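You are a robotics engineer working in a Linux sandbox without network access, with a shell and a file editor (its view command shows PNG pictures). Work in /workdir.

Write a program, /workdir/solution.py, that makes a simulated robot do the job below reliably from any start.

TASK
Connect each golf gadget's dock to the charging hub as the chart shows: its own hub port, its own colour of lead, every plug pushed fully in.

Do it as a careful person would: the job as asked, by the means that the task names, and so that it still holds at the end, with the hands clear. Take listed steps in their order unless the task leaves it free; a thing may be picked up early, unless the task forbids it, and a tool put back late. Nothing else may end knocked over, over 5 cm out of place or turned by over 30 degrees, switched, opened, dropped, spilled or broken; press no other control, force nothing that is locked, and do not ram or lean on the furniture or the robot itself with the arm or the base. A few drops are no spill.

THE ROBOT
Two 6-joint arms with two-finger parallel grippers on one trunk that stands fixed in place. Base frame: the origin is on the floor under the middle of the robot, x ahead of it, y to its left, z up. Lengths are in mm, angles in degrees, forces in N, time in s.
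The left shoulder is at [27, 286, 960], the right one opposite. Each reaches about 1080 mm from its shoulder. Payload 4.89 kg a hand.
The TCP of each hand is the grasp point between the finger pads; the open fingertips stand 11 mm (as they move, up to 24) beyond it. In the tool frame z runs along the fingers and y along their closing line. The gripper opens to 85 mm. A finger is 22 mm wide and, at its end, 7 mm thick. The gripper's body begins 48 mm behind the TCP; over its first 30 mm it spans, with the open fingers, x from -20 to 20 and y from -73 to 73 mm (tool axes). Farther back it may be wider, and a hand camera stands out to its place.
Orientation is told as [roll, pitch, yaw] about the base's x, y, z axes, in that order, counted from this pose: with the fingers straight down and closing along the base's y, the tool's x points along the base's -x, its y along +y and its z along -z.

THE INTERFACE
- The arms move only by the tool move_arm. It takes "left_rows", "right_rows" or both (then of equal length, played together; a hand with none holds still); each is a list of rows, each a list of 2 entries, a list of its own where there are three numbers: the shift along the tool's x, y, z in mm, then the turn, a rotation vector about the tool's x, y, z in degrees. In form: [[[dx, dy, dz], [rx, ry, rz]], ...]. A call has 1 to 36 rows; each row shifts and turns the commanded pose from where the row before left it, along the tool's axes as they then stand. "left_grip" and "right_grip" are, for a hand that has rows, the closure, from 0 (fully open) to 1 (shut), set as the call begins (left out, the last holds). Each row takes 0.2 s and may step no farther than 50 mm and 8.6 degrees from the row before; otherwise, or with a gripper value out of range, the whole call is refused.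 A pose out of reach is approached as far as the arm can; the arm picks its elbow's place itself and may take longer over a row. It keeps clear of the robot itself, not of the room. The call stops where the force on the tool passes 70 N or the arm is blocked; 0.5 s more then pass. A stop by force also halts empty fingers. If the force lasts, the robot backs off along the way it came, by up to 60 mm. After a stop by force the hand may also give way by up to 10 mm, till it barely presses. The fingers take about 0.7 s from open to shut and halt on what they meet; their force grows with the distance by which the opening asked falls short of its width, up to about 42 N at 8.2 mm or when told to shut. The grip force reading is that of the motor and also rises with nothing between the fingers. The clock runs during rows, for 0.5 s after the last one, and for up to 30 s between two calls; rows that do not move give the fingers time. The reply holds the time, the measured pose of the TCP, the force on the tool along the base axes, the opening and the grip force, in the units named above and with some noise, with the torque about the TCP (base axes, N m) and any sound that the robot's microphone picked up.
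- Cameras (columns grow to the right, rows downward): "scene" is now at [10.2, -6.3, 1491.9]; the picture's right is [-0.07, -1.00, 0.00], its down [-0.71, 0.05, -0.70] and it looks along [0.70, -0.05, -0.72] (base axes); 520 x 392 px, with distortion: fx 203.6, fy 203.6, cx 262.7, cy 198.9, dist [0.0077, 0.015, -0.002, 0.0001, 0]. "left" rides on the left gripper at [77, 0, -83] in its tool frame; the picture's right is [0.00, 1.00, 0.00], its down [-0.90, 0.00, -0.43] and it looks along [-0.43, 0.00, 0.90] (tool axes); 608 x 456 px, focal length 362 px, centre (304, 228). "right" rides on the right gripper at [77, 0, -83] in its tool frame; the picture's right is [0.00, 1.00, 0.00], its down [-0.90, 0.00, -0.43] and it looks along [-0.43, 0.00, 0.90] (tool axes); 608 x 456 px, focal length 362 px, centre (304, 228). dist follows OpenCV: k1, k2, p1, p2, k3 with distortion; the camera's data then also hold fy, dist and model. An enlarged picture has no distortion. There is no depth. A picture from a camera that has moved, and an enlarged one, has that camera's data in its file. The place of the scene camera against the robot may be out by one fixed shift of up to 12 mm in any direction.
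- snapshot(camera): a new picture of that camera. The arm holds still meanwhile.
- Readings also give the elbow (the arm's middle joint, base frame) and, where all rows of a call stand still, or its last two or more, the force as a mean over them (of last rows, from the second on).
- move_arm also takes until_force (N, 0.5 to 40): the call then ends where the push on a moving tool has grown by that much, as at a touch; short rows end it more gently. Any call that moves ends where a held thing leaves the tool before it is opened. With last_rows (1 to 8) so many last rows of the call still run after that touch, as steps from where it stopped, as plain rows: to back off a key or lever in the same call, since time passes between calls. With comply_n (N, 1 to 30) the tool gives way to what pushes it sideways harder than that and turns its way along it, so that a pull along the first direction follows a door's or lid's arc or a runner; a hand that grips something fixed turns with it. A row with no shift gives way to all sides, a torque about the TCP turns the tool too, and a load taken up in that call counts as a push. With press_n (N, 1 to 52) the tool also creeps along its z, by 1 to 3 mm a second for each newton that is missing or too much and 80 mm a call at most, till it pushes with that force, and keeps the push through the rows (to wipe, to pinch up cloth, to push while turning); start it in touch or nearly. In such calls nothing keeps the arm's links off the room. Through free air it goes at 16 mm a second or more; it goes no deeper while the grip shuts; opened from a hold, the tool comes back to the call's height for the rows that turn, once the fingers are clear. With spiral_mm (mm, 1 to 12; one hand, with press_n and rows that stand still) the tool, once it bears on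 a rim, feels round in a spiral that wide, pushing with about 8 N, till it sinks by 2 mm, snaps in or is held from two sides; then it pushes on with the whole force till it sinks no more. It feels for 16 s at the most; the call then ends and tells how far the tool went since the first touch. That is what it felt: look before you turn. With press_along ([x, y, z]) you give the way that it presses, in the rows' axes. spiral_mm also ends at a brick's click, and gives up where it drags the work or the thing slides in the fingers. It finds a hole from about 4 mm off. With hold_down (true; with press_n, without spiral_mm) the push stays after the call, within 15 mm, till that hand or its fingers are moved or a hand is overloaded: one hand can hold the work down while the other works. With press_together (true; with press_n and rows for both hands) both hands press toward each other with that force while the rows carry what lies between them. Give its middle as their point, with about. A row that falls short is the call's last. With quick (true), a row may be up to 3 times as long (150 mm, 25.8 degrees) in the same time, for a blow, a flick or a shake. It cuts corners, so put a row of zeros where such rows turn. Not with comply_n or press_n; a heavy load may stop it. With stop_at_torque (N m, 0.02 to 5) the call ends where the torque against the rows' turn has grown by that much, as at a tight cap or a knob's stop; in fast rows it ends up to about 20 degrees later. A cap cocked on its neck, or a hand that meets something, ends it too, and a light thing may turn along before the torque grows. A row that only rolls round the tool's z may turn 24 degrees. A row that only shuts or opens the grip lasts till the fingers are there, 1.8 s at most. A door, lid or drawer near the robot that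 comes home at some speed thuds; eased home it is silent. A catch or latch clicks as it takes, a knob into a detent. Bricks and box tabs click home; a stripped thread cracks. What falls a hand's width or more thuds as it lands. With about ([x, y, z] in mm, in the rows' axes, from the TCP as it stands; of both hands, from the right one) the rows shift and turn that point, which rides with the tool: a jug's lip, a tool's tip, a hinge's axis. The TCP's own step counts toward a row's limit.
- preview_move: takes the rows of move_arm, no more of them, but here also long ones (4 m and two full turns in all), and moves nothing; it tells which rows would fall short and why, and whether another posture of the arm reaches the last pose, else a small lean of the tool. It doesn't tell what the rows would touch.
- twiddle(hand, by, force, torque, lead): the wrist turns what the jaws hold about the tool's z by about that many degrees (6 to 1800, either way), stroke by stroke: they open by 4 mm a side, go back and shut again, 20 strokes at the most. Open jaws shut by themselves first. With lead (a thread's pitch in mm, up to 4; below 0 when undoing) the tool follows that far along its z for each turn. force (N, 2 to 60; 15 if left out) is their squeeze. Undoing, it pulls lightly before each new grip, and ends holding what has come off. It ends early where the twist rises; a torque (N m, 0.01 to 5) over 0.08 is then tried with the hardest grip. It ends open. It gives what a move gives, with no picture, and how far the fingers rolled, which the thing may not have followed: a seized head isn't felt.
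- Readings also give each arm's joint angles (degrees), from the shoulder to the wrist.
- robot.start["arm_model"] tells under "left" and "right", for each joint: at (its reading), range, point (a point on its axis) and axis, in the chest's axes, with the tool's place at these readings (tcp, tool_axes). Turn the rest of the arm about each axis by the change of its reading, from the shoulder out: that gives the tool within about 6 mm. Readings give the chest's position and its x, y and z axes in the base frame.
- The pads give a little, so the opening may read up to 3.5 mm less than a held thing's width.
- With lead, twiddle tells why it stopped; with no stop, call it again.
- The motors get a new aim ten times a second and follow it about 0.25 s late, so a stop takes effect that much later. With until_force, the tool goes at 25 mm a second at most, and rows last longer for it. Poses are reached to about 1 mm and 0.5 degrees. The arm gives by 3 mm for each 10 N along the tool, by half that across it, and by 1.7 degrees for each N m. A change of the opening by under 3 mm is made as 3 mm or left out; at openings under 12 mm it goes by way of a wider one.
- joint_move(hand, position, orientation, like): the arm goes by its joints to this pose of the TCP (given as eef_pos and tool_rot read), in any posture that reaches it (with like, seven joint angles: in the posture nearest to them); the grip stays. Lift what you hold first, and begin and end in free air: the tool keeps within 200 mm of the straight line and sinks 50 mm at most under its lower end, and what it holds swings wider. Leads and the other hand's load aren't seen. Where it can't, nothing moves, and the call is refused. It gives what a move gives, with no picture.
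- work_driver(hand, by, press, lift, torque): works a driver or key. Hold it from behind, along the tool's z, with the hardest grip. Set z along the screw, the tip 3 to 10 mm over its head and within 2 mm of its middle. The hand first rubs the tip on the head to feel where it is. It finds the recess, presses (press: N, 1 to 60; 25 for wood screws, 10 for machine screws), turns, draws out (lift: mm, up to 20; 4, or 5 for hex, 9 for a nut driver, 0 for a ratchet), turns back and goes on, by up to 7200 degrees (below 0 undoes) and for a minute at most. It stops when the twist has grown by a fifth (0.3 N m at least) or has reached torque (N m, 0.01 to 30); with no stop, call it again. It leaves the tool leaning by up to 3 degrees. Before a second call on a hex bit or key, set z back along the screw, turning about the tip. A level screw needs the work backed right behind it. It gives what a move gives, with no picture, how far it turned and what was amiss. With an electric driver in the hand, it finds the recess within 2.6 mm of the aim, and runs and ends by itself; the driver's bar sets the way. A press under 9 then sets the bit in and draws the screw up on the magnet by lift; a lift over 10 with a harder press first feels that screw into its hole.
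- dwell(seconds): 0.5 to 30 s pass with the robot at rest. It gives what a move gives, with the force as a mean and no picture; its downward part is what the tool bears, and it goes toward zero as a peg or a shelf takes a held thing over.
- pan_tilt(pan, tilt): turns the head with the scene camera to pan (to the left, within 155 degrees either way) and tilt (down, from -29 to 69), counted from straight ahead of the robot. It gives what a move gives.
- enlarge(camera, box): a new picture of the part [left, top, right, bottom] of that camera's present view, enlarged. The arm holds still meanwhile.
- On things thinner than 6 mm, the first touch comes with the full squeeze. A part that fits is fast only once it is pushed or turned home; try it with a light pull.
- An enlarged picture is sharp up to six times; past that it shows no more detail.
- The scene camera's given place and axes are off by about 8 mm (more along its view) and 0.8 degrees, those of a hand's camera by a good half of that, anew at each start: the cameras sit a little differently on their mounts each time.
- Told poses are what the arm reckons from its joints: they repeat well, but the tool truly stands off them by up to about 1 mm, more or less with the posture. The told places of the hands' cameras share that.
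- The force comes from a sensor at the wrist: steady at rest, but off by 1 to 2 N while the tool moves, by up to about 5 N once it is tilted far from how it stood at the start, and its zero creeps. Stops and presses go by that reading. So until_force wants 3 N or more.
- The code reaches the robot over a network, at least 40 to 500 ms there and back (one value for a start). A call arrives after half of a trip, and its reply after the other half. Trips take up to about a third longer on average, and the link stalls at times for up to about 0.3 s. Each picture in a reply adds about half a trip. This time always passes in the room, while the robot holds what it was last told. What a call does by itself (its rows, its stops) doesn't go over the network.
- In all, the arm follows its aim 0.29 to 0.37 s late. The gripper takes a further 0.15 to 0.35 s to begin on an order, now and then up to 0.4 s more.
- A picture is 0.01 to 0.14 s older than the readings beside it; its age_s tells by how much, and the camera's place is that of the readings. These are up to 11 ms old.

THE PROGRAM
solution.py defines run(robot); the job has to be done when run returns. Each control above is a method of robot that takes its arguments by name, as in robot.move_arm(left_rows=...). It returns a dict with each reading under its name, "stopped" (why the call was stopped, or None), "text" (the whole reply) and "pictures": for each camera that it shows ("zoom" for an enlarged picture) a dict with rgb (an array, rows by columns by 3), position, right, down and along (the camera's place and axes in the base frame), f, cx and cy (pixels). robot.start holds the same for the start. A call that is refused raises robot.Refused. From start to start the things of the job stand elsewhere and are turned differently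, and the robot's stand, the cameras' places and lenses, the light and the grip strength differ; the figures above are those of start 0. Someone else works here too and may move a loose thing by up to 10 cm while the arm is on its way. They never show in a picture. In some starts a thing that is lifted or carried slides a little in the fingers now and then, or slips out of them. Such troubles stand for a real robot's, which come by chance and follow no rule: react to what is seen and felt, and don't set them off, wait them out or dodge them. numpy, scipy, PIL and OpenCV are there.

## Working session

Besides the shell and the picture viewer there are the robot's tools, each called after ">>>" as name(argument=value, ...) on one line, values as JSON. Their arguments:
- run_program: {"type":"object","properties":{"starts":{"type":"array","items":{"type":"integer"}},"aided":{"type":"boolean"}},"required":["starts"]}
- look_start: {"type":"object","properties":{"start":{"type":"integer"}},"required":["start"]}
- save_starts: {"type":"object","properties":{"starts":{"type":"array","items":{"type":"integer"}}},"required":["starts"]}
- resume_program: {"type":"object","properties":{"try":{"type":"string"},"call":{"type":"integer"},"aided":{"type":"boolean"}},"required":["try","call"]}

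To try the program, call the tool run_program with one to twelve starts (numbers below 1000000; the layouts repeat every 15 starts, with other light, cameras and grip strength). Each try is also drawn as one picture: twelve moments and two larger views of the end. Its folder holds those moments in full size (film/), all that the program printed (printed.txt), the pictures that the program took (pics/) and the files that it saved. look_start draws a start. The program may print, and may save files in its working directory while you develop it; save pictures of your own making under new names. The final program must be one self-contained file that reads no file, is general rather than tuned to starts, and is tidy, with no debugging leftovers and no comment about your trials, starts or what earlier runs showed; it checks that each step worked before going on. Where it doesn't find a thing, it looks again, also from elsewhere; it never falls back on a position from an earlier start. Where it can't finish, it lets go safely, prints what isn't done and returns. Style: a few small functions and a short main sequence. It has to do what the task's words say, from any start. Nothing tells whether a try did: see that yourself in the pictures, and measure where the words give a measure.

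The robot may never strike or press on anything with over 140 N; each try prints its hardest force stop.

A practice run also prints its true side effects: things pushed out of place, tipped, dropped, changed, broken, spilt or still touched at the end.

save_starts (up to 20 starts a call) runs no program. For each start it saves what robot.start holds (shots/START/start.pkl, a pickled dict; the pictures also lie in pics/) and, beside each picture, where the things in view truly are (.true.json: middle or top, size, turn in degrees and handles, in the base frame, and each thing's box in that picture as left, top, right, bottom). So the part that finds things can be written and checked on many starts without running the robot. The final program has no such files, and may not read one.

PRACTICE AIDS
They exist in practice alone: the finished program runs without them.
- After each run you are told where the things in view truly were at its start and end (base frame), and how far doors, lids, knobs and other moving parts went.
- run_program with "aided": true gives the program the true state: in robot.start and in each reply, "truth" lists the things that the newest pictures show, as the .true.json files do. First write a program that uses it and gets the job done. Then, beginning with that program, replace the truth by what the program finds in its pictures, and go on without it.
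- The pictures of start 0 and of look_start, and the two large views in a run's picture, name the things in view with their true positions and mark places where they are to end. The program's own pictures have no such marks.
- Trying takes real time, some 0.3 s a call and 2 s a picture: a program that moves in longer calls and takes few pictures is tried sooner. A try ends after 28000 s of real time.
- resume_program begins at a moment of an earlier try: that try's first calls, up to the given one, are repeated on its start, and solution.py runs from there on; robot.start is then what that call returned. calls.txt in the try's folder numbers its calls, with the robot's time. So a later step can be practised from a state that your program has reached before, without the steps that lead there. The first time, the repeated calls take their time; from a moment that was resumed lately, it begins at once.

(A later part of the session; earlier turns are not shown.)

View /workdir/v/ov.png

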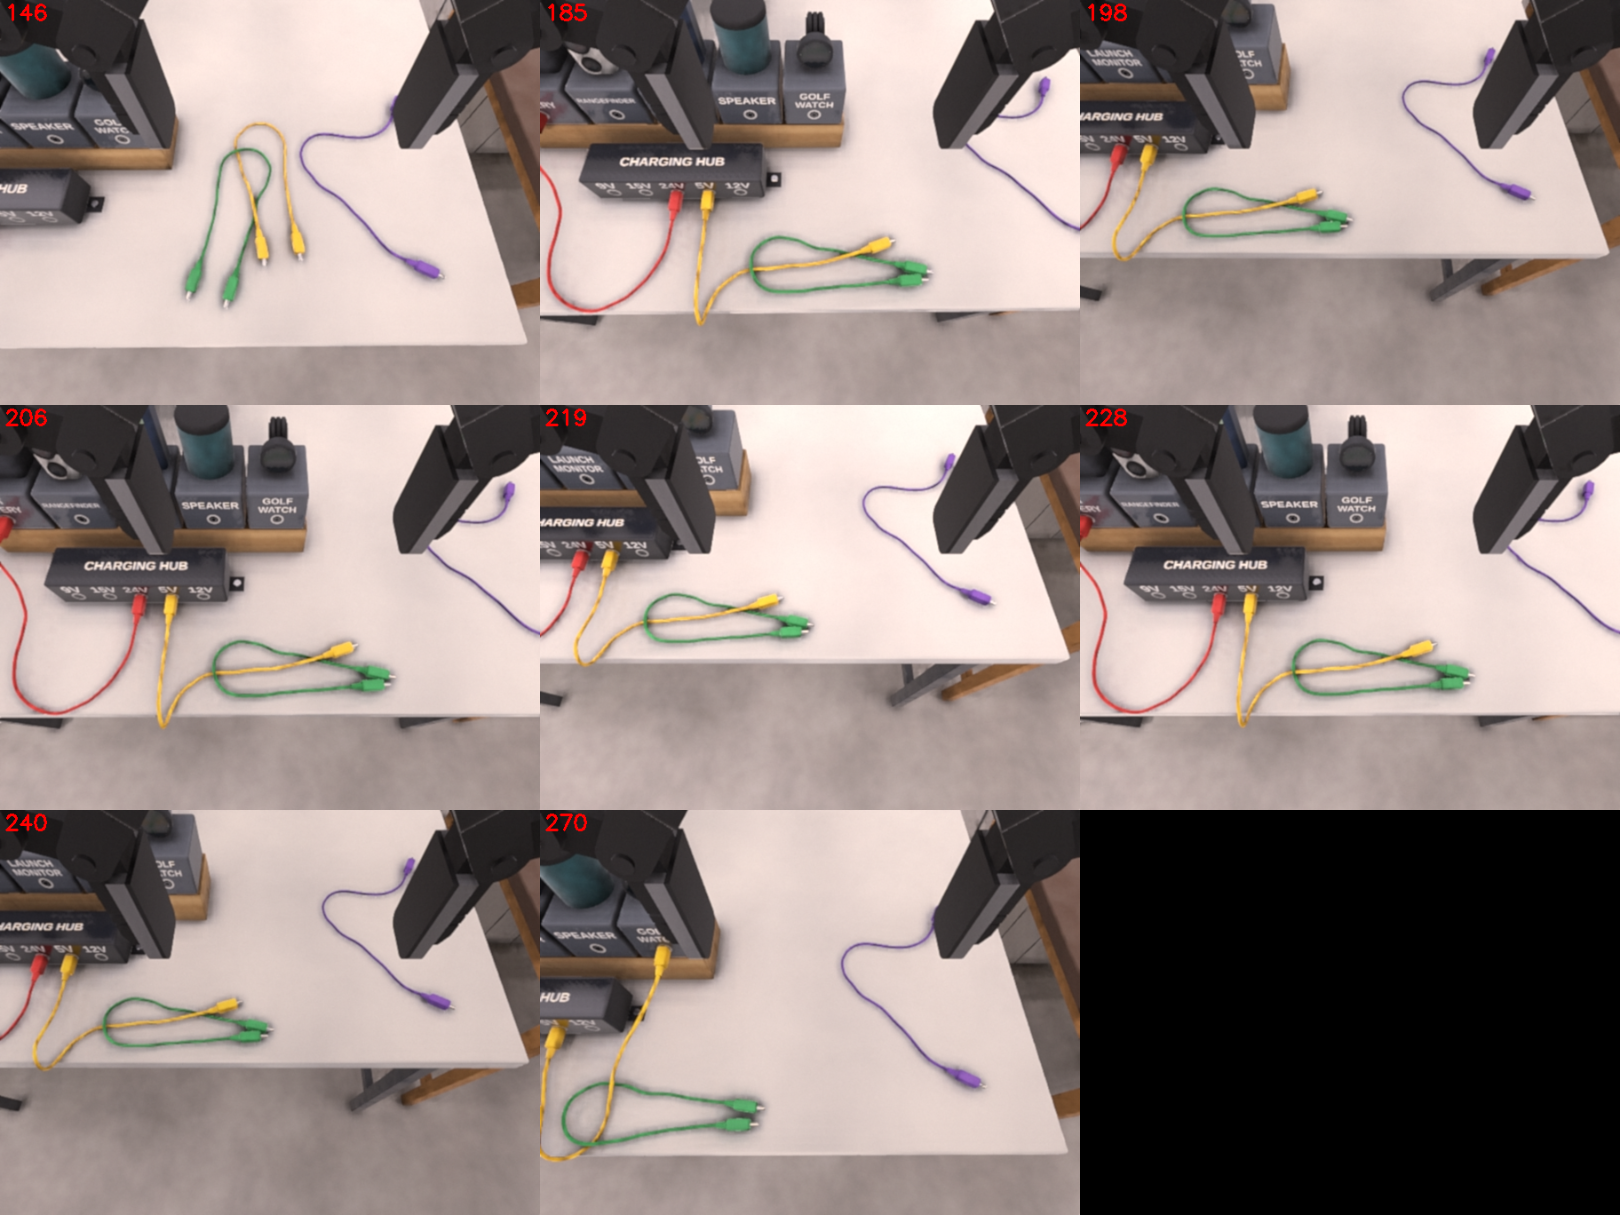

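```bash
cd /workdir && ls && cat build.sh && wc -l src/*.py dbg.py && cat src/a_base.py src/b_rig.py
```

```text
bak
base.py
build.sh
dbg.py
e1.py
e2.py
e3.py
e4.py
e5.py
e6.py
e7.py
e8.py
e9.py
ed.py
hv.py
mont.py
notes.py
ov.py
pics
runs
sec.sh
shots
solution.py
src
start0
summ.py
t_ba.py
t_bad.py
t_c3.py
t_ch.py
t_chart.py
t_chart2.py
t_col.py
t_cross.py
t_cross2.py
t_cross3.py
t_edge.py
t_far.py
t_hov.py
t_hue.py
t_in.py
t_loc.py
t_plan.py
t_plug.py
t_ret.py
t_rig.py
t_rig2.py
t_seat.py
t_seat2.py
t_shape.py
t_snap.py
t_st.py
t_st2.py
t_suit.py
t_suit2.py
t_top.py
t_touch.py
t_unit.py
tri0.py
v
zm.py
cd /workdir && cat src/[a-z]_*.py dbg.py > solution.py && python3 -c "import ast;ast.parse(open('solution.py').read())" && wc -l solution.py
  135 src/a_base.py
   89 src/b_rig.py
  130 src/c_arm.py
   89 src/d_chart.py
  167 src/e_plug.py
  171 src/f_hold.py
  376 src/g_job.py
   44 dbg.py
 1201 total
"""Connects each golf gadget's dock to the charging hub as the chart shows. Lengths in mm, angles in degrees."""
from collections import namedtuple
from functools import cached_property
from itertools import combinations, permutations, product

import cv2
import numpy as np
from scipy import ndimage
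from scipy.optimize import least_squares
from scipy.spatial import cKDTree
from scipy.spatial.transform import Rotation

UP = np.array([0.0, 0.0, 1.0])
SIDE = {"left": 1, "right": -1}
FINGERS_DOWN = np.diag([-1.0, 1.0, -1.0])

# The hand: its camera and the point between the fingertips that takes a plug's axis, in tool axes.
CAMERA = np.array([77.0, 0.0, -83.0])
CAMERA_AXIS = np.array([-0.431, 0.0, 0.902])
FINGERTIP = 24.0
CRUISE = 260.0      # a height over the table that clears the gadgets
GAPE = 27.0         # the opening with which the fingers go round a plug
PINCH = 16.5        # how far behind a plug's front they take it
GIVE = 0.27         # how far the arm gives for each newton of a push
PITCH_BIAS = 1.3    # how much lower a plug's nose looks from above than it is
PROBES = ((0, 0), (0, 2.7), (0, -2.7), (2.5, 0), (-2.5, 0), (0, 5.4), (0, -5.4))
STILL = [[[0, 0, 0], [0, 0, 0]]] * 3

# The rig in its own frame: the origin is on the table under the hub's middle port, x points into the sockets.
SOCKETS = np.array([[0, y, 21.3] for y in (84, 42, 0, -42, -84)]
                   + [[84, y, 76] for y in (169.3, 72.2, -13.6, -98.8, -182.3)], float)
PORTS, DOCKS = range(5), range(5, 10)
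TABLE_EDGE = {"front": 150.0, "left": 578.0, "right": 665.0}
HUB = np.array([[0, -114, 0], [57, 114, 50]], float)
BLOCKS = np.array([HUB, [[18, -136, 0], [40, 136, 7]], [[80, -224, 0], [168, 224, 52]],
                   [[84, -221, 50], [165, 221, 121]], [[90, -212, 120], [160, 215, 212]],
                   [[255, -380, 0], [450, 380, 450]]], float)

# A lead: its colours as hue ranges, its length, and its plug's barrel, square body and boot.
HUES = {"red": (-22, 16), "yellow": (39, 75), "green": (100, 165), "blue": (180, 234), "purple": (246, 308)}
HANG, SAG = 425.0, 65.0
BARREL, BODY, HALF, BOOT = 9.5, 28.0, 6.5, 13.0


class NotFound(Exception):
    """Something that the job cannot go on without was not found."""


# ---------------------------------------------------------------- geometry

def unit(v):
    return v / np.linalg.norm(v, axis=-1, keepdims=True)


def wrap(angle):
    return (angle + 180) % 360 - 180


def turn(axis, angle):
    return Rotation.from_euler(axis, angle, degrees=True).as_matrix()


def heading(v):
    return np.degrees(np.arctan2(v[1], v[0]))


class Pose(namedtuple("Pose", "at yaw lean roll", defaults=(0.0, 0.0))):
    """A pose of the TCP. With lean the hand tips back toward its camera; yaw counts whole turns of the wrist."""

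    @property
    def axes(self):
        return Rotation.from_euler("ZXY", [self.yaw, self.roll, -self.lean], degrees=True).as_matrix() @ FINGERS_DOWN

    def moved(self, by):
        return self._replace(at=self.at + by)

    def toward(self, other, share):
        return Pose(*(a + (b - a) * share for a, b in zip(self, other)))


def aim(target, distance, yaw, lean):
    """The pose from which the hand's camera has the target in the middle of its picture."""
    pose = Pose(np.zeros(3), yaw, lean)
    return pose.moved(target - pose.axes @ (CAMERA + distance * CAMERA_AXIS))


class View:
    """A picture with its camera. mount corrects the told camera: a shift and a turn in the camera's own axes.
    white is the colour of the table; if it isn't given, the brightest parts of the picture stand for it."""

    def __init__(self, picture, mount=np.zeros(6), white=None):
        self.picture, self.rgb, self.f = picture, picture["rgb"], picture["f"]
        told = np.column_stack([unit(np.asarray(picture[k], float)) for k in ("right", "down", "along")])
        self.at = picture["position"] + told @ mount[:3]
        self.axes = told @ Rotation.from_rotvec(mount[3:], degrees=True).as_matrix()
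        self.centre = np.array([picture["cx"], picture["cy"]]) - 0.5
        pale = self.rgb[::4, ::4].reshape(-1, 3)
        pale = pale[pale.min(axis=1) >= np.percentile(pale.min(axis=1), 88)]
        self.white = np.maximum(np.median(pale, axis=0), 1).astype(np.float32) if white is None else white

    def project(self, points):
        local = (points - self.at) @ self.axes
        return self.f * local[..., :2] / np.maximum(local[..., 2:], 1.0) + self.centre

    def on_plane(self, pixels, point, normal=UP):
        flat = (np.asarray(pixels, float) - self.centre) / self.f
        rays = flat @ self.axes[:, :2].T + self.axes[:, 2]
        return self.at + rays * ((point - self.at) @ normal / (rays @ normal))[..., None]

    def pixel_size(self, points):
        return (points - self.at) @ self.axes[:, 2] / self.f

    def sample(self, points, image):
        pixels = self.project(points).astype(np.float32)
        return cv2.remap(image, pixels[..., 0], pixels[..., 1], cv2.INTER_LINEAR)

    @cached_property
    def grey(self):
        return self.rgb.astype(np.float32).mean(axis=2)

    @cached_property
    def hsv(self):
        return cv2.split(cv2.cvtColor(cv2.GaussianBlur(self.rgb / self.white, (0, 0), 0.6), cv2.COLOR_RGB2HSV))

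    def mask(self, colour, palest=0.3):
        (low, high), (hue, saturation, value) = HUES[colour], self.hsv
        return (((hue - low) % 360 < high - low) & (saturation > palest) & (saturation * value > 0.12)).astype(np.uint8)


def grid(centre, right, down, half_width, half_height, step):
    """Points of a plane, laid out as the pixels of a picture of it."""
    u, v = (np.arange(-round(half / step), round(half / step) + 1) * step for half in (half_width, half_height))
    return centre + u[None, :, None] * right + v[:, None, None] * down


# ---------------------------------------------------------------- the hub and the docks

class Rig:
    """Where the hub and the row of docks stand; origin[2] is the height of the table."""

    def __init__(self, origin, yaw, offsets=0.0):
        self.origin, self.yaw, self.axes = np.asarray(origin, float), yaw, turn("z", yaw)
        self.inward, self.left = self.axes[:, 0], self.axes[:, 1]
        self.sockets = self.world(SOCKETS + offsets)

    def world(self, points):
        return self.origin + np.asarray(points, float) @ self.axes.T

    def local(self, points):
        return (points - self.origin) @ self.axes

    def on_table(self, points, margin=-15):
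        x, y, _ = self.local(points).T
        inside = np.minimum(TABLE_EDGE["left"] - y, TABLE_EDGE["right"] + y) > margin
        return inside & (x > -TABLE_EDGE["front"] - 15) & (x < np.where(abs(y) > 215, 450, 85))

    def resting_places(self, view, pixels):
        """Where a plug's middle is if it shows at these pixels and lies on the hub or else on the table."""
        high, low = (view.on_plane(pixels, self.world([0, 0, z + HALF])) for z in (HUB[1][2], 0))
        flat = self.local(high)[:, :2]
        return np.where(((flat > HUB[0][:2]) & (flat < HUB[1][:2])).all(axis=1, keepdims=True), high, low)


def ring_scores(view, points, step):
    """How much each point of a grid on an upright face looks like the middle of a socket's white ring."""
    half = round(10 / step)
    radius = np.hypot(*np.mgrid[-half:half + 1, -half:half + 1]) * step
    ring = np.exp(-((radius - 7.3) / 1.4) ** 2).astype(np.float32)
    face = cv2.copyMakeBorder(view.sample(points, view.grey), half, half, half, half, cv2.BORDER_REPLICATE)
    contrast = cv2.matchTemplate(face, (ring - ring.mean()) / np.abs(ring - ring.mean()).sum(), cv2.TM_CCORR)
    return cv2.matchTemplate(face, ring, cv2.TM_CCOEFF_NORMED) * np.clip(contrast / 4, 0, 1)


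def spot_rig(view, around):
    """The rig whose sockets best explain the rings in a distant picture, or None."""
    points = grid(around, np.array([0, -1.0, 0]), -UP, 450, 350, 1.0)
    score = np.max([ring_scores(view, points, step) for step in (0.77, 0.88, 1.0, 1.14, 1.3)], axis=0)
    peaks = np.argwhere((score == cv2.dilate(score, np.ones((9, 9)))) & (score > 0.4))
    peaks = peaks[np.argsort(-score[tuple(peaks.T)])[:40]]
    rings = view.project(points[tuple(peaks.T)])
    rays = view.on_plane(rings, view.at - UP) - view.at
    best, most = None, 5.5
    for first, last in ((0, 4), (5, 9), (6, 8)):
        span = SOCKETS[first] - SOCKETS[last]
        for a, b in np.argwhere(rays[:, None, 1] - rays[None, :, 1] > 0.05):
            yaw = heading(rays[a] - rays[b]) - 90
            if abs(yaw) < 25:
                socket = view.at + rays[a] * np.linalg.norm(span) / np.linalg.norm(rays[a] - rays[b])
                rig = Rig(socket - turn("z", yaw) @ SOCKETS[first], yaw)
                miss = np.linalg.norm(view.project(rig.sockets)[:, None] - rings, axis=2).min(axis=1)
                count = np.exp(-(miss * np.linalg.norm(socket - view.at) / view.f / 5) ** 2).sum()
                if count > most:
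                    best, most = rig, count
    return best


def find_rings(view, rig, reach):
    """{socket: pixel} for the rings of a close picture, each row of them sought within reach of its place."""
    step, found = 0.4, {}
    for row in (range(5), range(5, 10)):
        patches = [grid(rig.sockets[i], -rig.left, -UP, reach + 10, reach + 10, step) for i in row]
        scores = [ring_scores(view, patch, step) for patch in patches]
        total = sum(cv2.dilate(np.maximum(s, 0) ** 2, np.ones((9, 9))) for s in scores)
        shift = np.unravel_index(cv2.GaussianBlur(total, (0, 0), 2).argmax(), total.shape)
        near = np.hypot(*(np.indices(total.shape) - np.reshape(shift, (2, 1, 1)))) * step < 4
        for i, patch, score in zip(row, patches, scores):
            top = (score * near).max()
            weight = np.maximum(score * near - 0.85 * top, 0)
            if top > 0.7:
                found[i] = view.project(np.tensordot(weight, patch, 2) / weight.sum())
    return found


def adjust(rig, sightings):
    """The rig and the camera's mount that best fit one hand's sightings, a list of (picture, rings)."""
    def misfit(x):
        sockets = Rig(x[:3], x[3], x[10:].reshape(10, 3)).sockets
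        parts = [View(picture, x[4:10]).project(sockets[list(rings)]) - list(rings.values()) for picture, rings in sightings]
        return np.concatenate([x[4:10] / [5, 5, 10, 0.6, 0.6, 0.6], x[10:] / 0.4] + [p.ravel() for p in parts])

    x = least_squares(misfit, np.r_[rig.origin, rig.yaw, np.zeros(36)], loss="soft_l1", f_scale=2.0).x
    return Rig(x[:3], x[3], x[10:].reshape(10, 3)), x[4:10]
```

```bash
cd /workdir && cat src/c_arm.py src/d_chart.py src/e_plug.py
```

```text
# ---------------------------------------------------------------- the arms

def wrist(hand, pose):
    """(how far the arm is stretched, the angle of its last joint, its first wrist joint's place) at this pose."""
    axes, base = pose.axes, np.array([60.0, 420.0 * SIDE[hand], 960.0])
    centre = pose.at - 242 * axes[:, 2] - base
    pan = heading(centre) + SIDE[hand] * np.degrees(np.arcsin(min(134 / np.hypot(*centre[:2]), 1)))
    normal = turn("z", pan)[:, 1]
    link = unit(np.cross(axes[:, 2], normal))
    joint = centre - 100 * link
    spin = np.degrees(np.arctan2(np.cross(link, axes[:, 0]) @ axes[:, 2], -link @ axes[:, 0]))
    spin = pose.yaw - pan + wrap(spin - pose.yaw + pan)
    return np.linalg.norm(joint - normal * (joint @ normal)), spin, base + joint


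def reachable(hand, pose):
    stretch, spin, _ = wrist(hand, pose)
    return 250 < stretch < 795 and abs(spin) < 172


def hand_balls(opening):
    """Balls (x, y, z, radius) in tool axes that together cover the hand."""
    pad = opening / 2
    half = [(x, pad + 4, z, 4) for x in (-7, 7) for z in (20, 11, 2)]
    half += [(0, pad + 7, -10, 12), (0, pad + 10, -24, 14), (0, pad / 2 + 30, -44, 15), (0, pad / 4 + 46, -64, 14),
             (0, 22, -66, 21)]
    middle = [(0, 0, z, 38) for z in (-112, -145, -180)] + [(0, 0, -242, 64)]
    middle += [(-40, 0, -94, 19), (-40, 0, -112, 19), (84, 0, -99, 22), (55, 0, -112, 12)]
    return np.array(half + [(x, -y, z, r) for x, y, z, r in half] + middle, float)


class Arm:
    """One arm, with the rig as its own camera and joints place it. Both arms share seated, {socket: colour}."""

    def __init__(self, robot, hand, seated):
        self.robot, self.hand, self.seated, self.reply = robot, hand, seated, robot.start
        self.rig, self.mount, self.view = None, np.zeros(6), None

    def read(self, name):
        return np.array(self.reply[f"{self.hand}_{name}"], float)

    @property
    def pose(self):
        tool = Rotation.from_euler("xyz", self.read("tool_rot"), degrees=True)
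        yaw, roll, pitch = tool.as_euler("ZXY", degrees=True)
        joints = self.read("joint angles")
        wound = SIDE[self.hand] * (joints[6] - joints[0])
        return Pose(self.read("eef_pos"), wound + wrap(yaw - wound), -pitch, roll)

    def call(self, rows, opening=None, **options):
        if opening is not None:
            options[f"{self.hand}_grip"] = float(np.clip(1 - opening / 85, 0, 1))
        self.reply = self.robot.move_arm(**{f"{self.hand}_rows": rows}, **options)
        return not self.reply["stopped"] and "out of reach" not in self.reply["text"]

    def move(self, *poses, step=40.0, **options):
        """Goes through the poses in straight lines; False if the move was stopped or fell short."""
        rows, last = [], self.pose
        for goal in poses:
            start = last
            count = int(max(np.linalg.norm(goal.at - start.at) / step, np.linalg.norm(np.subtract(goal[1:], start[1:])) / 7)) + 1
            for k in range(1, count + 1):
                pose = start.toward(goal, k / count)
                spin = Rotation.from_matrix(last.axes.T @ pose.axes).as_rotvec(degrees=True)
                rows.append([((pose.at - last.at) @ last.axes).tolist(), spin.tolist()])
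                last = pose
        return all(self.call(rows[k:k + 36], **options) for k in range(0, len(rows), 36))

    def settle(self, pose):
        """Goes to a pose close by and takes out what the arm is left off by."""
        for _ in range(3):
            if np.linalg.norm(self.pose.at - pose.at) > 0.7:
                self.move(pose, step=10)

    def press(self, force, direction):
        """Pushes that way with this force. Gives how far the commanded pose then stays ahead of the hand."""
        self.call(STILL * 2, press_n=force, press_along=(direction @ self.pose.axes).tolist())
        return GIVE * force

    def grip(self, opening):
        self.call(STILL, opening)
        return float(self.read("opening"))

    def look(self):
        self.view = View(self.robot.snapshot(camera=self.hand)["pictures"][self.hand], self.mount)
        return self.view

    def zoom(self, target, width):
        """The camera's enlarged view of a piece this wide about the target."""
        pose = self.pose
        along, right = pose.axes @ CAMERA_AXIS, pose.axes[:, 1]
        whole = dict(self.view.picture, position=pose.at + pose.axes @ CAMERA, right=right, down=np.cross(along, right), along=along)
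        return View(enlarged(self.robot, self.hand, View(whole, self.mount), target, width), self.mount, self.view.white)

    def fly(self, goal, **options):
        """Goes to a pose by way of a height that clears everything on the table."""
        here = self.pose
        if np.linalg.norm(here.at - goal.at) < 6 and np.abs(np.subtract(here[1:], goal[1:])).max() < 2:
            return True
        height = max(self.rig.origin[2] + CRUISE, min(here.at[2], goal.at[2]))
        ends = [end.moved(max(height - end.at[2], 0) * UP) for end in (here, goal)]
        return self.move(*ends, goal, **options)

    def park(self):
        self.fly(Pose(self.rig.world([-80, 370 * SIDE[self.hand], 320]), self.rig.yaw), opening=85)


def enlarged(robot, camera, view, target, width):
    """An enlarged picture of the piece of a camera's view that is this wide about the target."""
    size = np.array(view.rgb.shape[1::-1])
    half = size * min(width / view.pixel_size(target) / size[0], 1) / 2
    middle = np.clip(view.project(target), half, size - half)
    box = np.r_[middle - half, middle + half].round()
    return robot.enlarge(camera=camera, box=[int(v) for v in box])["pictures"]["zoom"]


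def clearance(arm, pose, opening):
    """How far the hand at this pose stays from the hub, the docks, the gadgets, the chart and the seated plugs."""
    balls = hand_balls(opening)
    blocks = np.vstack([BLOCKS, SOCKETS[list(arm.seated), None] + [[-BODY - BOOT - 5, -HALF, -HALF], [0, HALF, HALF]]])
    centres = arm.rig.local(np.vstack([pose.at + balls[:, :3] @ pose.axes.T, wrist(arm.hand, pose)[2]]))
    apart = np.maximum(np.maximum(blocks[:, :1] - centres, centres - blocks[:, 1:]), 0)
    return (np.linalg.norm(apart, axis=2) - np.r_[balls[:, 3], 64]).min()


def possible(arm, pose, opening=2 * HALF, margin=3.0):
    own_side = -130 < SIDE[arm.hand] * arm.rig.local(pose.at)[1] < TABLE_EDGE[arm.hand]
    return own_side and abs(pose.lean) < 44 and reachable(arm.hand, pose) and clearance(arm, pose, opening) > margin


# ---------------------------------------------------------------- reading the chart

def lettering(patch):
    """The light letters on a dark label, their lines set side by side, as a vector that can be compared."""
    _, ink = cv2.threshold(patch, 0, 1, cv2.THRESH_OTSU)
    marks, _ = ndimage.label(ink)
    sizes = np.bincount(marks.ravel())
    sizes[np.r_[0, marks[0], marks[-1], marks[:, 0], marks[:, -1]]] = 0
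    letters = sizes[marks] > 25
    lines = [np.zeros((24, 1))]
    for rows, in ndimage.find_objects(ndimage.label(letters.any(axis=1))[0]):
        columns = np.flatnonzero(letters[rows].any(axis=0))
        line = letters[rows, columns[0]:columns[-1] + 1].astype(float)
        if len(line) > 9:
            lines.append(np.pad(cv2.resize(line, (24 * line.shape[1] // len(line) + 1, 24)), ((0, 0), (4, 4))))
    text = ndimage.gaussian_filter(cv2.resize(np.hstack(lines)[:, 5:-4] if lines[1:] else lines[0], (120, 24)), 1.5)
    text = (text - text.mean(axis=1, keepdims=True)).ravel()
    return text / (np.linalg.norm(text) + 1e-9)


def socket_label(view, rig, socket):
    """The lettering above a socket."""
    rise, half_width, half_height = (19, 20, 10) if socket in PORTS else (26, 39, 17)
    points = grid(rig.sockets[socket] + rise * UP, -rig.left, -UP, half_width, half_height, 0.4)
    return lettering(view.sample(points, view.rgb.min(axis=2)))


def chart_line(view, colour):
    """The two ends of the longest straight bar of this colour, from left to right as the robot sees it, or None."""
    for shape in sorted(cv2.findContours(view.mask(colour), cv2.RETR_LIST, cv2.CHAIN_APPROX_NONE)[0], key=len, reverse=True):
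        middle, (length, width), angle = cv2.minAreaRect(shape)
        if length < width:
            length, width, angle = width, length, angle + 90
        if length > max(30, 6 * width):
            ends = middle + np.outer([-0.5, 0.5], length * turn("z", angle)[:2, 0])
            return ends[np.argsort(-ends[:, 0])]
    return None


def chart_rows(view):
    """{colour: the lettering at the left and at the right end of its line}, if a hand's picture shows every line."""
    lines = {colour: chart_line(view, colour) for colour in HUES}
    if any(ends is None for ends in lines.values()):
        return None
    order = sorted(lines, key=lambda colour: -lines[colour][:, 1].mean())
    flat = np.array([(end, row) for row in range(len(order)) for end in (0, 1)], float)
    warp, _ = cv2.findHomography(flat, np.vstack([lines[colour] for colour in order]))

    def label(row, start, stop):
        points = np.dstack(np.meshgrid(np.arange(start, stop, 1 / 200), row + np.arange(-0.52, 0.48, 1 / 80)))
        pixels = cv2.perspectiveTransform(points, warp).astype(np.float32)
        return lettering(cv2.remap(view.rgb.min(axis=2), pixels, None, cv2.INTER_CUBIC))

    return {colour: (label(row, -0.65, 0.05), label(row, 0.95, 2.35)) for row, colour in enumerate(order)}


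def match_labels(wanted, sockets, labels):
    """For each wanted lettering the socket that bears it, or None unless one pairing is clearly the best."""
    ranked = sorted((sum(text @ labels[s] for text, s in zip(wanted, pairing)), pairing) for pairing in permutations(sockets))
    (second, _), (best, pairing) = ranked[-2:]
    dbg("match", round(best, 2), round(best - second, 2), pairing)
    return pairing if best > 0.55 * len(wanted) and best - second > 0.08 else None


def read_chart(arms):
    """{colour: (hub port, dock socket)} as the chart has it. Each hand tries from several places."""
    for (y, height, lean), arm in product(((20, 310, 38), (110, 350, 42), (60, 270, 32)), arms):
        rig, labels = arm.rig, {}
        arm.fly(aim(rig.world([84, SIDE[arm.hand] * y / 3, 110]), 380, rig.yaw, lean - 12), opening=85)
        for socket, place in enumerate(rig.sockets):
            labels[socket] = socket_label(arm.zoom(place + 20 * UP, 150), rig, socket)
        arm.fly(aim(rig.world([350, SIDE[arm.hand] * y, height]), 560, rig.yaw, lean))
        rows = chart_rows(arm.look())
        arm.park()
        ends = rows and [match_labels(texts, sockets, labels) for texts, sockets in zip(zip(*rows.values()), (PORTS, DOCKS))]
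        if ends and all(ends):
            return dict(zip(rows, zip(*ends)))
    raise NotFound("the chart could not be read")


def in_order(wiring):
    """The wiring in the order in which the fewest cords hang from a dock over a port that is still empty."""
    def hindrance(order):
        return sum(max(60 - abs(SOCKETS[wiring[first][1], 1] - SOCKETS[wiring[later][0], 1]), 0)
                   for first, later in combinations(order, 2))

    return {colour: wiring[colour] for colour in min(permutations(wiring), key=hindrance)}


# ---------------------------------------------------------------- seeing plugs

def plug_shape(edge=3.0, wide=4.7, narrow=2.9):
    """Points whose hulls are the body, with its rounded edges, and the boot; the origin is at the barrel's root."""
    octant = unit(np.array([v for v in product(range(3), repeat=3) if any(v)], float))
    corner = [BODY / 2 - edge, HALF - edge, HALF - edge] + edge * octant
    body = np.vstack([corner * signs for signs in product((-1, 1), repeat=3)]) - [BODY / 2, 0, 0]
    around = np.linspace(0, 2 * np.pi, 24, endpoint=False)
    boot = [(x, r * np.cos(a), r * np.sin(a)) for x, r in ((-BODY, wide), (-BODY - BOOT, narrow)) for a in around]
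    return body, np.array(boot)


PLUG_SHAPE = plug_shape()


class Plug(namedtuple("Plug", "front yaw pitch roll", defaults=(0.0, 0.0))):
    """The middle of a plug body's front face and the way its barrel points; pitch is upward."""

    @classmethod
    def about(cls, middle, yaw):
        return cls(middle + turn("z", yaw)[:, 0] * BODY / 2, yaw)

    @property
    def axes(self):
        return Rotation.from_euler("ZYX", [self.yaw, -self.pitch, self.roll], degrees=True).as_matrix()

    def along(self, distance):
        return self.front + np.multiply.outer(distance, self.axes[:, 0])

    @property
    def middle(self):
        return self.along(-BODY / 2)

    def swung(self, yaw):
        """This plug, turned to that yaw about the place where the fingers take it."""
        return self._replace(front=self.along(-PINCH) + PINCH * self._replace(yaw=yaw).axes[:, 0], yaw=yaw)


def outlines(view, plug):
    """The outlines of the body and of the boot in a picture, as convex polygons."""
    shapes = [view.project(plug.front + part @ plug.axes.T) for part in PLUG_SHAPE]
    return [s[cv2.convexHull(s.astype(np.float32), returnPoints=False).ravel()] for s in shapes]


def outside(polygon, pixels):
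    """How far the pixels lie outside a convex polygon."""
    sides = np.roll(polygon, -1, axis=0) - polygon
    normals = sides[:, ::-1] * [1, -1] / (np.linalg.norm(sides, axis=1, keepdims=True) + 1e-9)
    return (pixels @ normals.T - (normals * polygon).sum(axis=1)).max(axis=1)


def edge_pixels(mask):
    """The points halfway between a mask's pixels and their neighbours outside it."""
    across, down = np.argwhere(mask[:, 1:] != mask[:, :-1]), np.argwhere(mask[1:] != mask[:-1])
    return np.vstack([across[:, ::-1] + [0.5, 0], down[:, ::-1] + [0, 0.5]])


def plug_edges(view, colour, plug, upto):
    """The edges of what has the plug's colour and is about as saturated, about the plug and upto so far along it."""
    saturation = np.median(view.sample(plug.along(np.arange(-38.0, -4))[None], view.hsv[1]))
    edges = edge_pixels(view.mask(colour, max(0.3, 0.6 * saturation)))
    places = (view.on_plane(edges, plug.middle) - plug.front) @ plug.axes
    return edges[(np.linalg.norm(places + [BODY / 2, 0, 0], axis=1) < 48) & (places[:, 0] < upto)]


def off_outline(view, plug, pixels):
    """How many mm the pixels lie outside the plug's outline."""
    return np.minimum(*(outside(shape, pixels) for shape in outlines(view, plug))) * view.pixel_size(plug.middle)


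def support(view, edges, plug):
    """The share of the plug's outline along which the picture has an edge."""
    size, shapes, rim = view.pixel_size(plug.middle), outlines(view, plug), []
    for own, other in (shapes, shapes[::-1]):
        closed = np.vstack([own, own[:1]])
        run = np.r_[0, np.cumsum(np.linalg.norm(np.diff(closed, axis=0), axis=1))]
        points = np.column_stack([np.interp(np.arange(0, run[-1], 0.7 / size), run, c) for c in closed.T])
        rim.append(points[outside(other, points) > 0])
    return float(np.mean(cKDTree(edges).query(np.vstack(rim))[0] < 1 + 0.5 / size))


def fit_plug(views, colour, guess, spread, upto=BODY):
    """The plug near a guess that fits the views best, and its least support. spread tells how far off the guess
    may be: ahead, sideways and upward, and in yaw, pitch and roll."""
    edges, spread = [plug_edges(view, colour, guess, upto) for view in views], np.array(spread, float)

    def make(x):
        return Plug(guess.front + guess.axes @ (x[:3] * spread[:3]), *np.add(guess[1:], x[3:] * spread[3:]))

    def misfit(x, near, blur):
        plug = make(x)
        parts = [np.arctan(off_outline(view, plug, e) / blur) * np.sqrt(160 / len(e)) for view, e in zip(views, near)]
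        return np.concatenate(parts + [np.arcsinh(x)])

    def near_outline(view, pixels, plug, gate):
        cord = np.linalg.norm(pixels - view.project(plug.along(-BODY - BOOT - 6)), axis=1) * view.pixel_size(plug.middle)
        pixels = pixels[(np.abs(off_outline(view, plug, pixels)) < gate) & (cord > 7)]
        return pixels[::len(pixels) // 300 + 1]

    x = np.zeros(6)
    for gate, blur in ((7, 3.0), (3, 1.0), (1.5, max(0.35, views[0].pixel_size(guess.middle) / 2))):
        near = [near_outline(view, e, make(x), gate) for view, e in zip(views, edges)]
        if min(map(len, near)) < 12:
            return guess, 0.0
        x = least_squares(misfit, x, args=(near, blur), max_nfev=15).x
    return make(x), min(support(view, e, make(x)) for view, e in zip(views, edges))


def locate_plug(views, colour, guess):
    """(plug, support) for the plug that two close views show near a guess, lying or propped up on its nose."""
    level, _ = fit_plug(views[1:], colour, guess, (8, 8, 0.1, 20, 0.5, 2))
    best = fit_plug(views, colour, level, (3, 3, 0.7, 5, 2, 6))
    for pitch, skew in product((-25, -50), (0, -25, 25)):
        if best[1] < 0.6:
            propped = Plug(guess.front + 3 * UP, guess.yaw + skew, pitch)
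            for spread in ((8, 8, 4, 20, 15, 6), (3, 3, 3, 5, 5, 15)):
                propped, share = fit_plug(views, colour, propped, spread)
            best = max(best, (propped, share), key=lambda fit: fit[1])
    return best


def lying_guess(view, mask, middle):
    """The level plug about this middle that best covers the mask."""
    marks = np.array([(x, y, 0) for x in (-11, -5, 5, 11) for y in (-4, 4)] + [(x, 0, 0) for x in (-17, -21, -25, -29)]
                     + [(x, y, 0) for x in (-8, 0, 8) for y in (-13, 13)] + [(x, y, 0) for x in (21, 26) for y in (-3, 3)])
    worth = np.r_[np.ones(12), -0.7 * np.ones(10)]
    yaws = np.arange(0, 360, 10)
    covered = view.sample(np.array([middle + marks @ turn("z", yaw).T for yaw in yaws]), mask.astype(np.float32))
    return Plug.about(middle, float(yaws[(covered @ worth).argmax()]))


def find_plugs(view, colour, rig):
    """(plug, support) for the plugs of one colour that a picture shows lying on the table or on the hub."""
    mask = view.mask(colour)
    depth = cv2.distanceTransform(mask, cv2.DIST_L2, cv2.DIST_MASK_PRECISE)
    pixels = np.argwhere(depth > 2)[:, ::-1]
    thick = depth[pixels[:, 1], pixels[:, 0]] * view.pixel_size(rig.resting_places(view, pixels)) > 4.3
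    cores = np.zeros_like(mask)
    cores[pixels[thick, 1], pixels[thick, 0]] = 1
    _, _, stats, centres = cv2.connectedComponentsWithStats(cores)
    found = []
    for area, middle in zip(stats[1:, cv2.CC_STAT_AREA], rig.resting_places(view, centres[1:])):
        if 6 < area * view.pixel_size(middle) ** 2 < 700 and rig.on_table(middle):
            guess = lying_guess(view, mask, middle)
            fits = [fit_plug([view], colour, g, (8, 8, 0.2, 20, 1, 2)) for g in (guess, Plug.about(middle, guess.yaw + 180))]
            plug, share = max(fits, key=lambda fit: fit[1])
            if share > 0.66 and all(np.linalg.norm(plug.middle - other.middle) > 10 for other, _ in found):
                found.append((plug, share))
    return found


def solid(mask, least):
    """The mask without its pieces of fewer than so many pixels."""
    pieces, _ = ndimage.label(mask, np.ones((3, 3)))
    return mask * (np.bincount(pieces.ravel())[pieces] >= least)


def underpasses(view, colour, other, point):
    """How often a close picture, taken of this point, shows a lead broken where it passes under another."""
    size = view.pixel_size(point)
    reach = np.ones((2 * round(4 / size) + 1,) * 2)
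    own, across = (cv2.morphologyEx(view.mask(c), cv2.MORPH_OPEN, np.ones((3, 3))) for c in (colour, other))
    meetings = cv2.dilate(own, reach) & cv2.dilate(solid(across, 30 / size ** 2), reach)
    pieces = solid(own & meetings, 5 / size ** 2)
    return ndimage.label(pieces, np.ones((3, 3)))[1] - len(np.unique(ndimage.label(meetings)[0][pieces > 0]))
```

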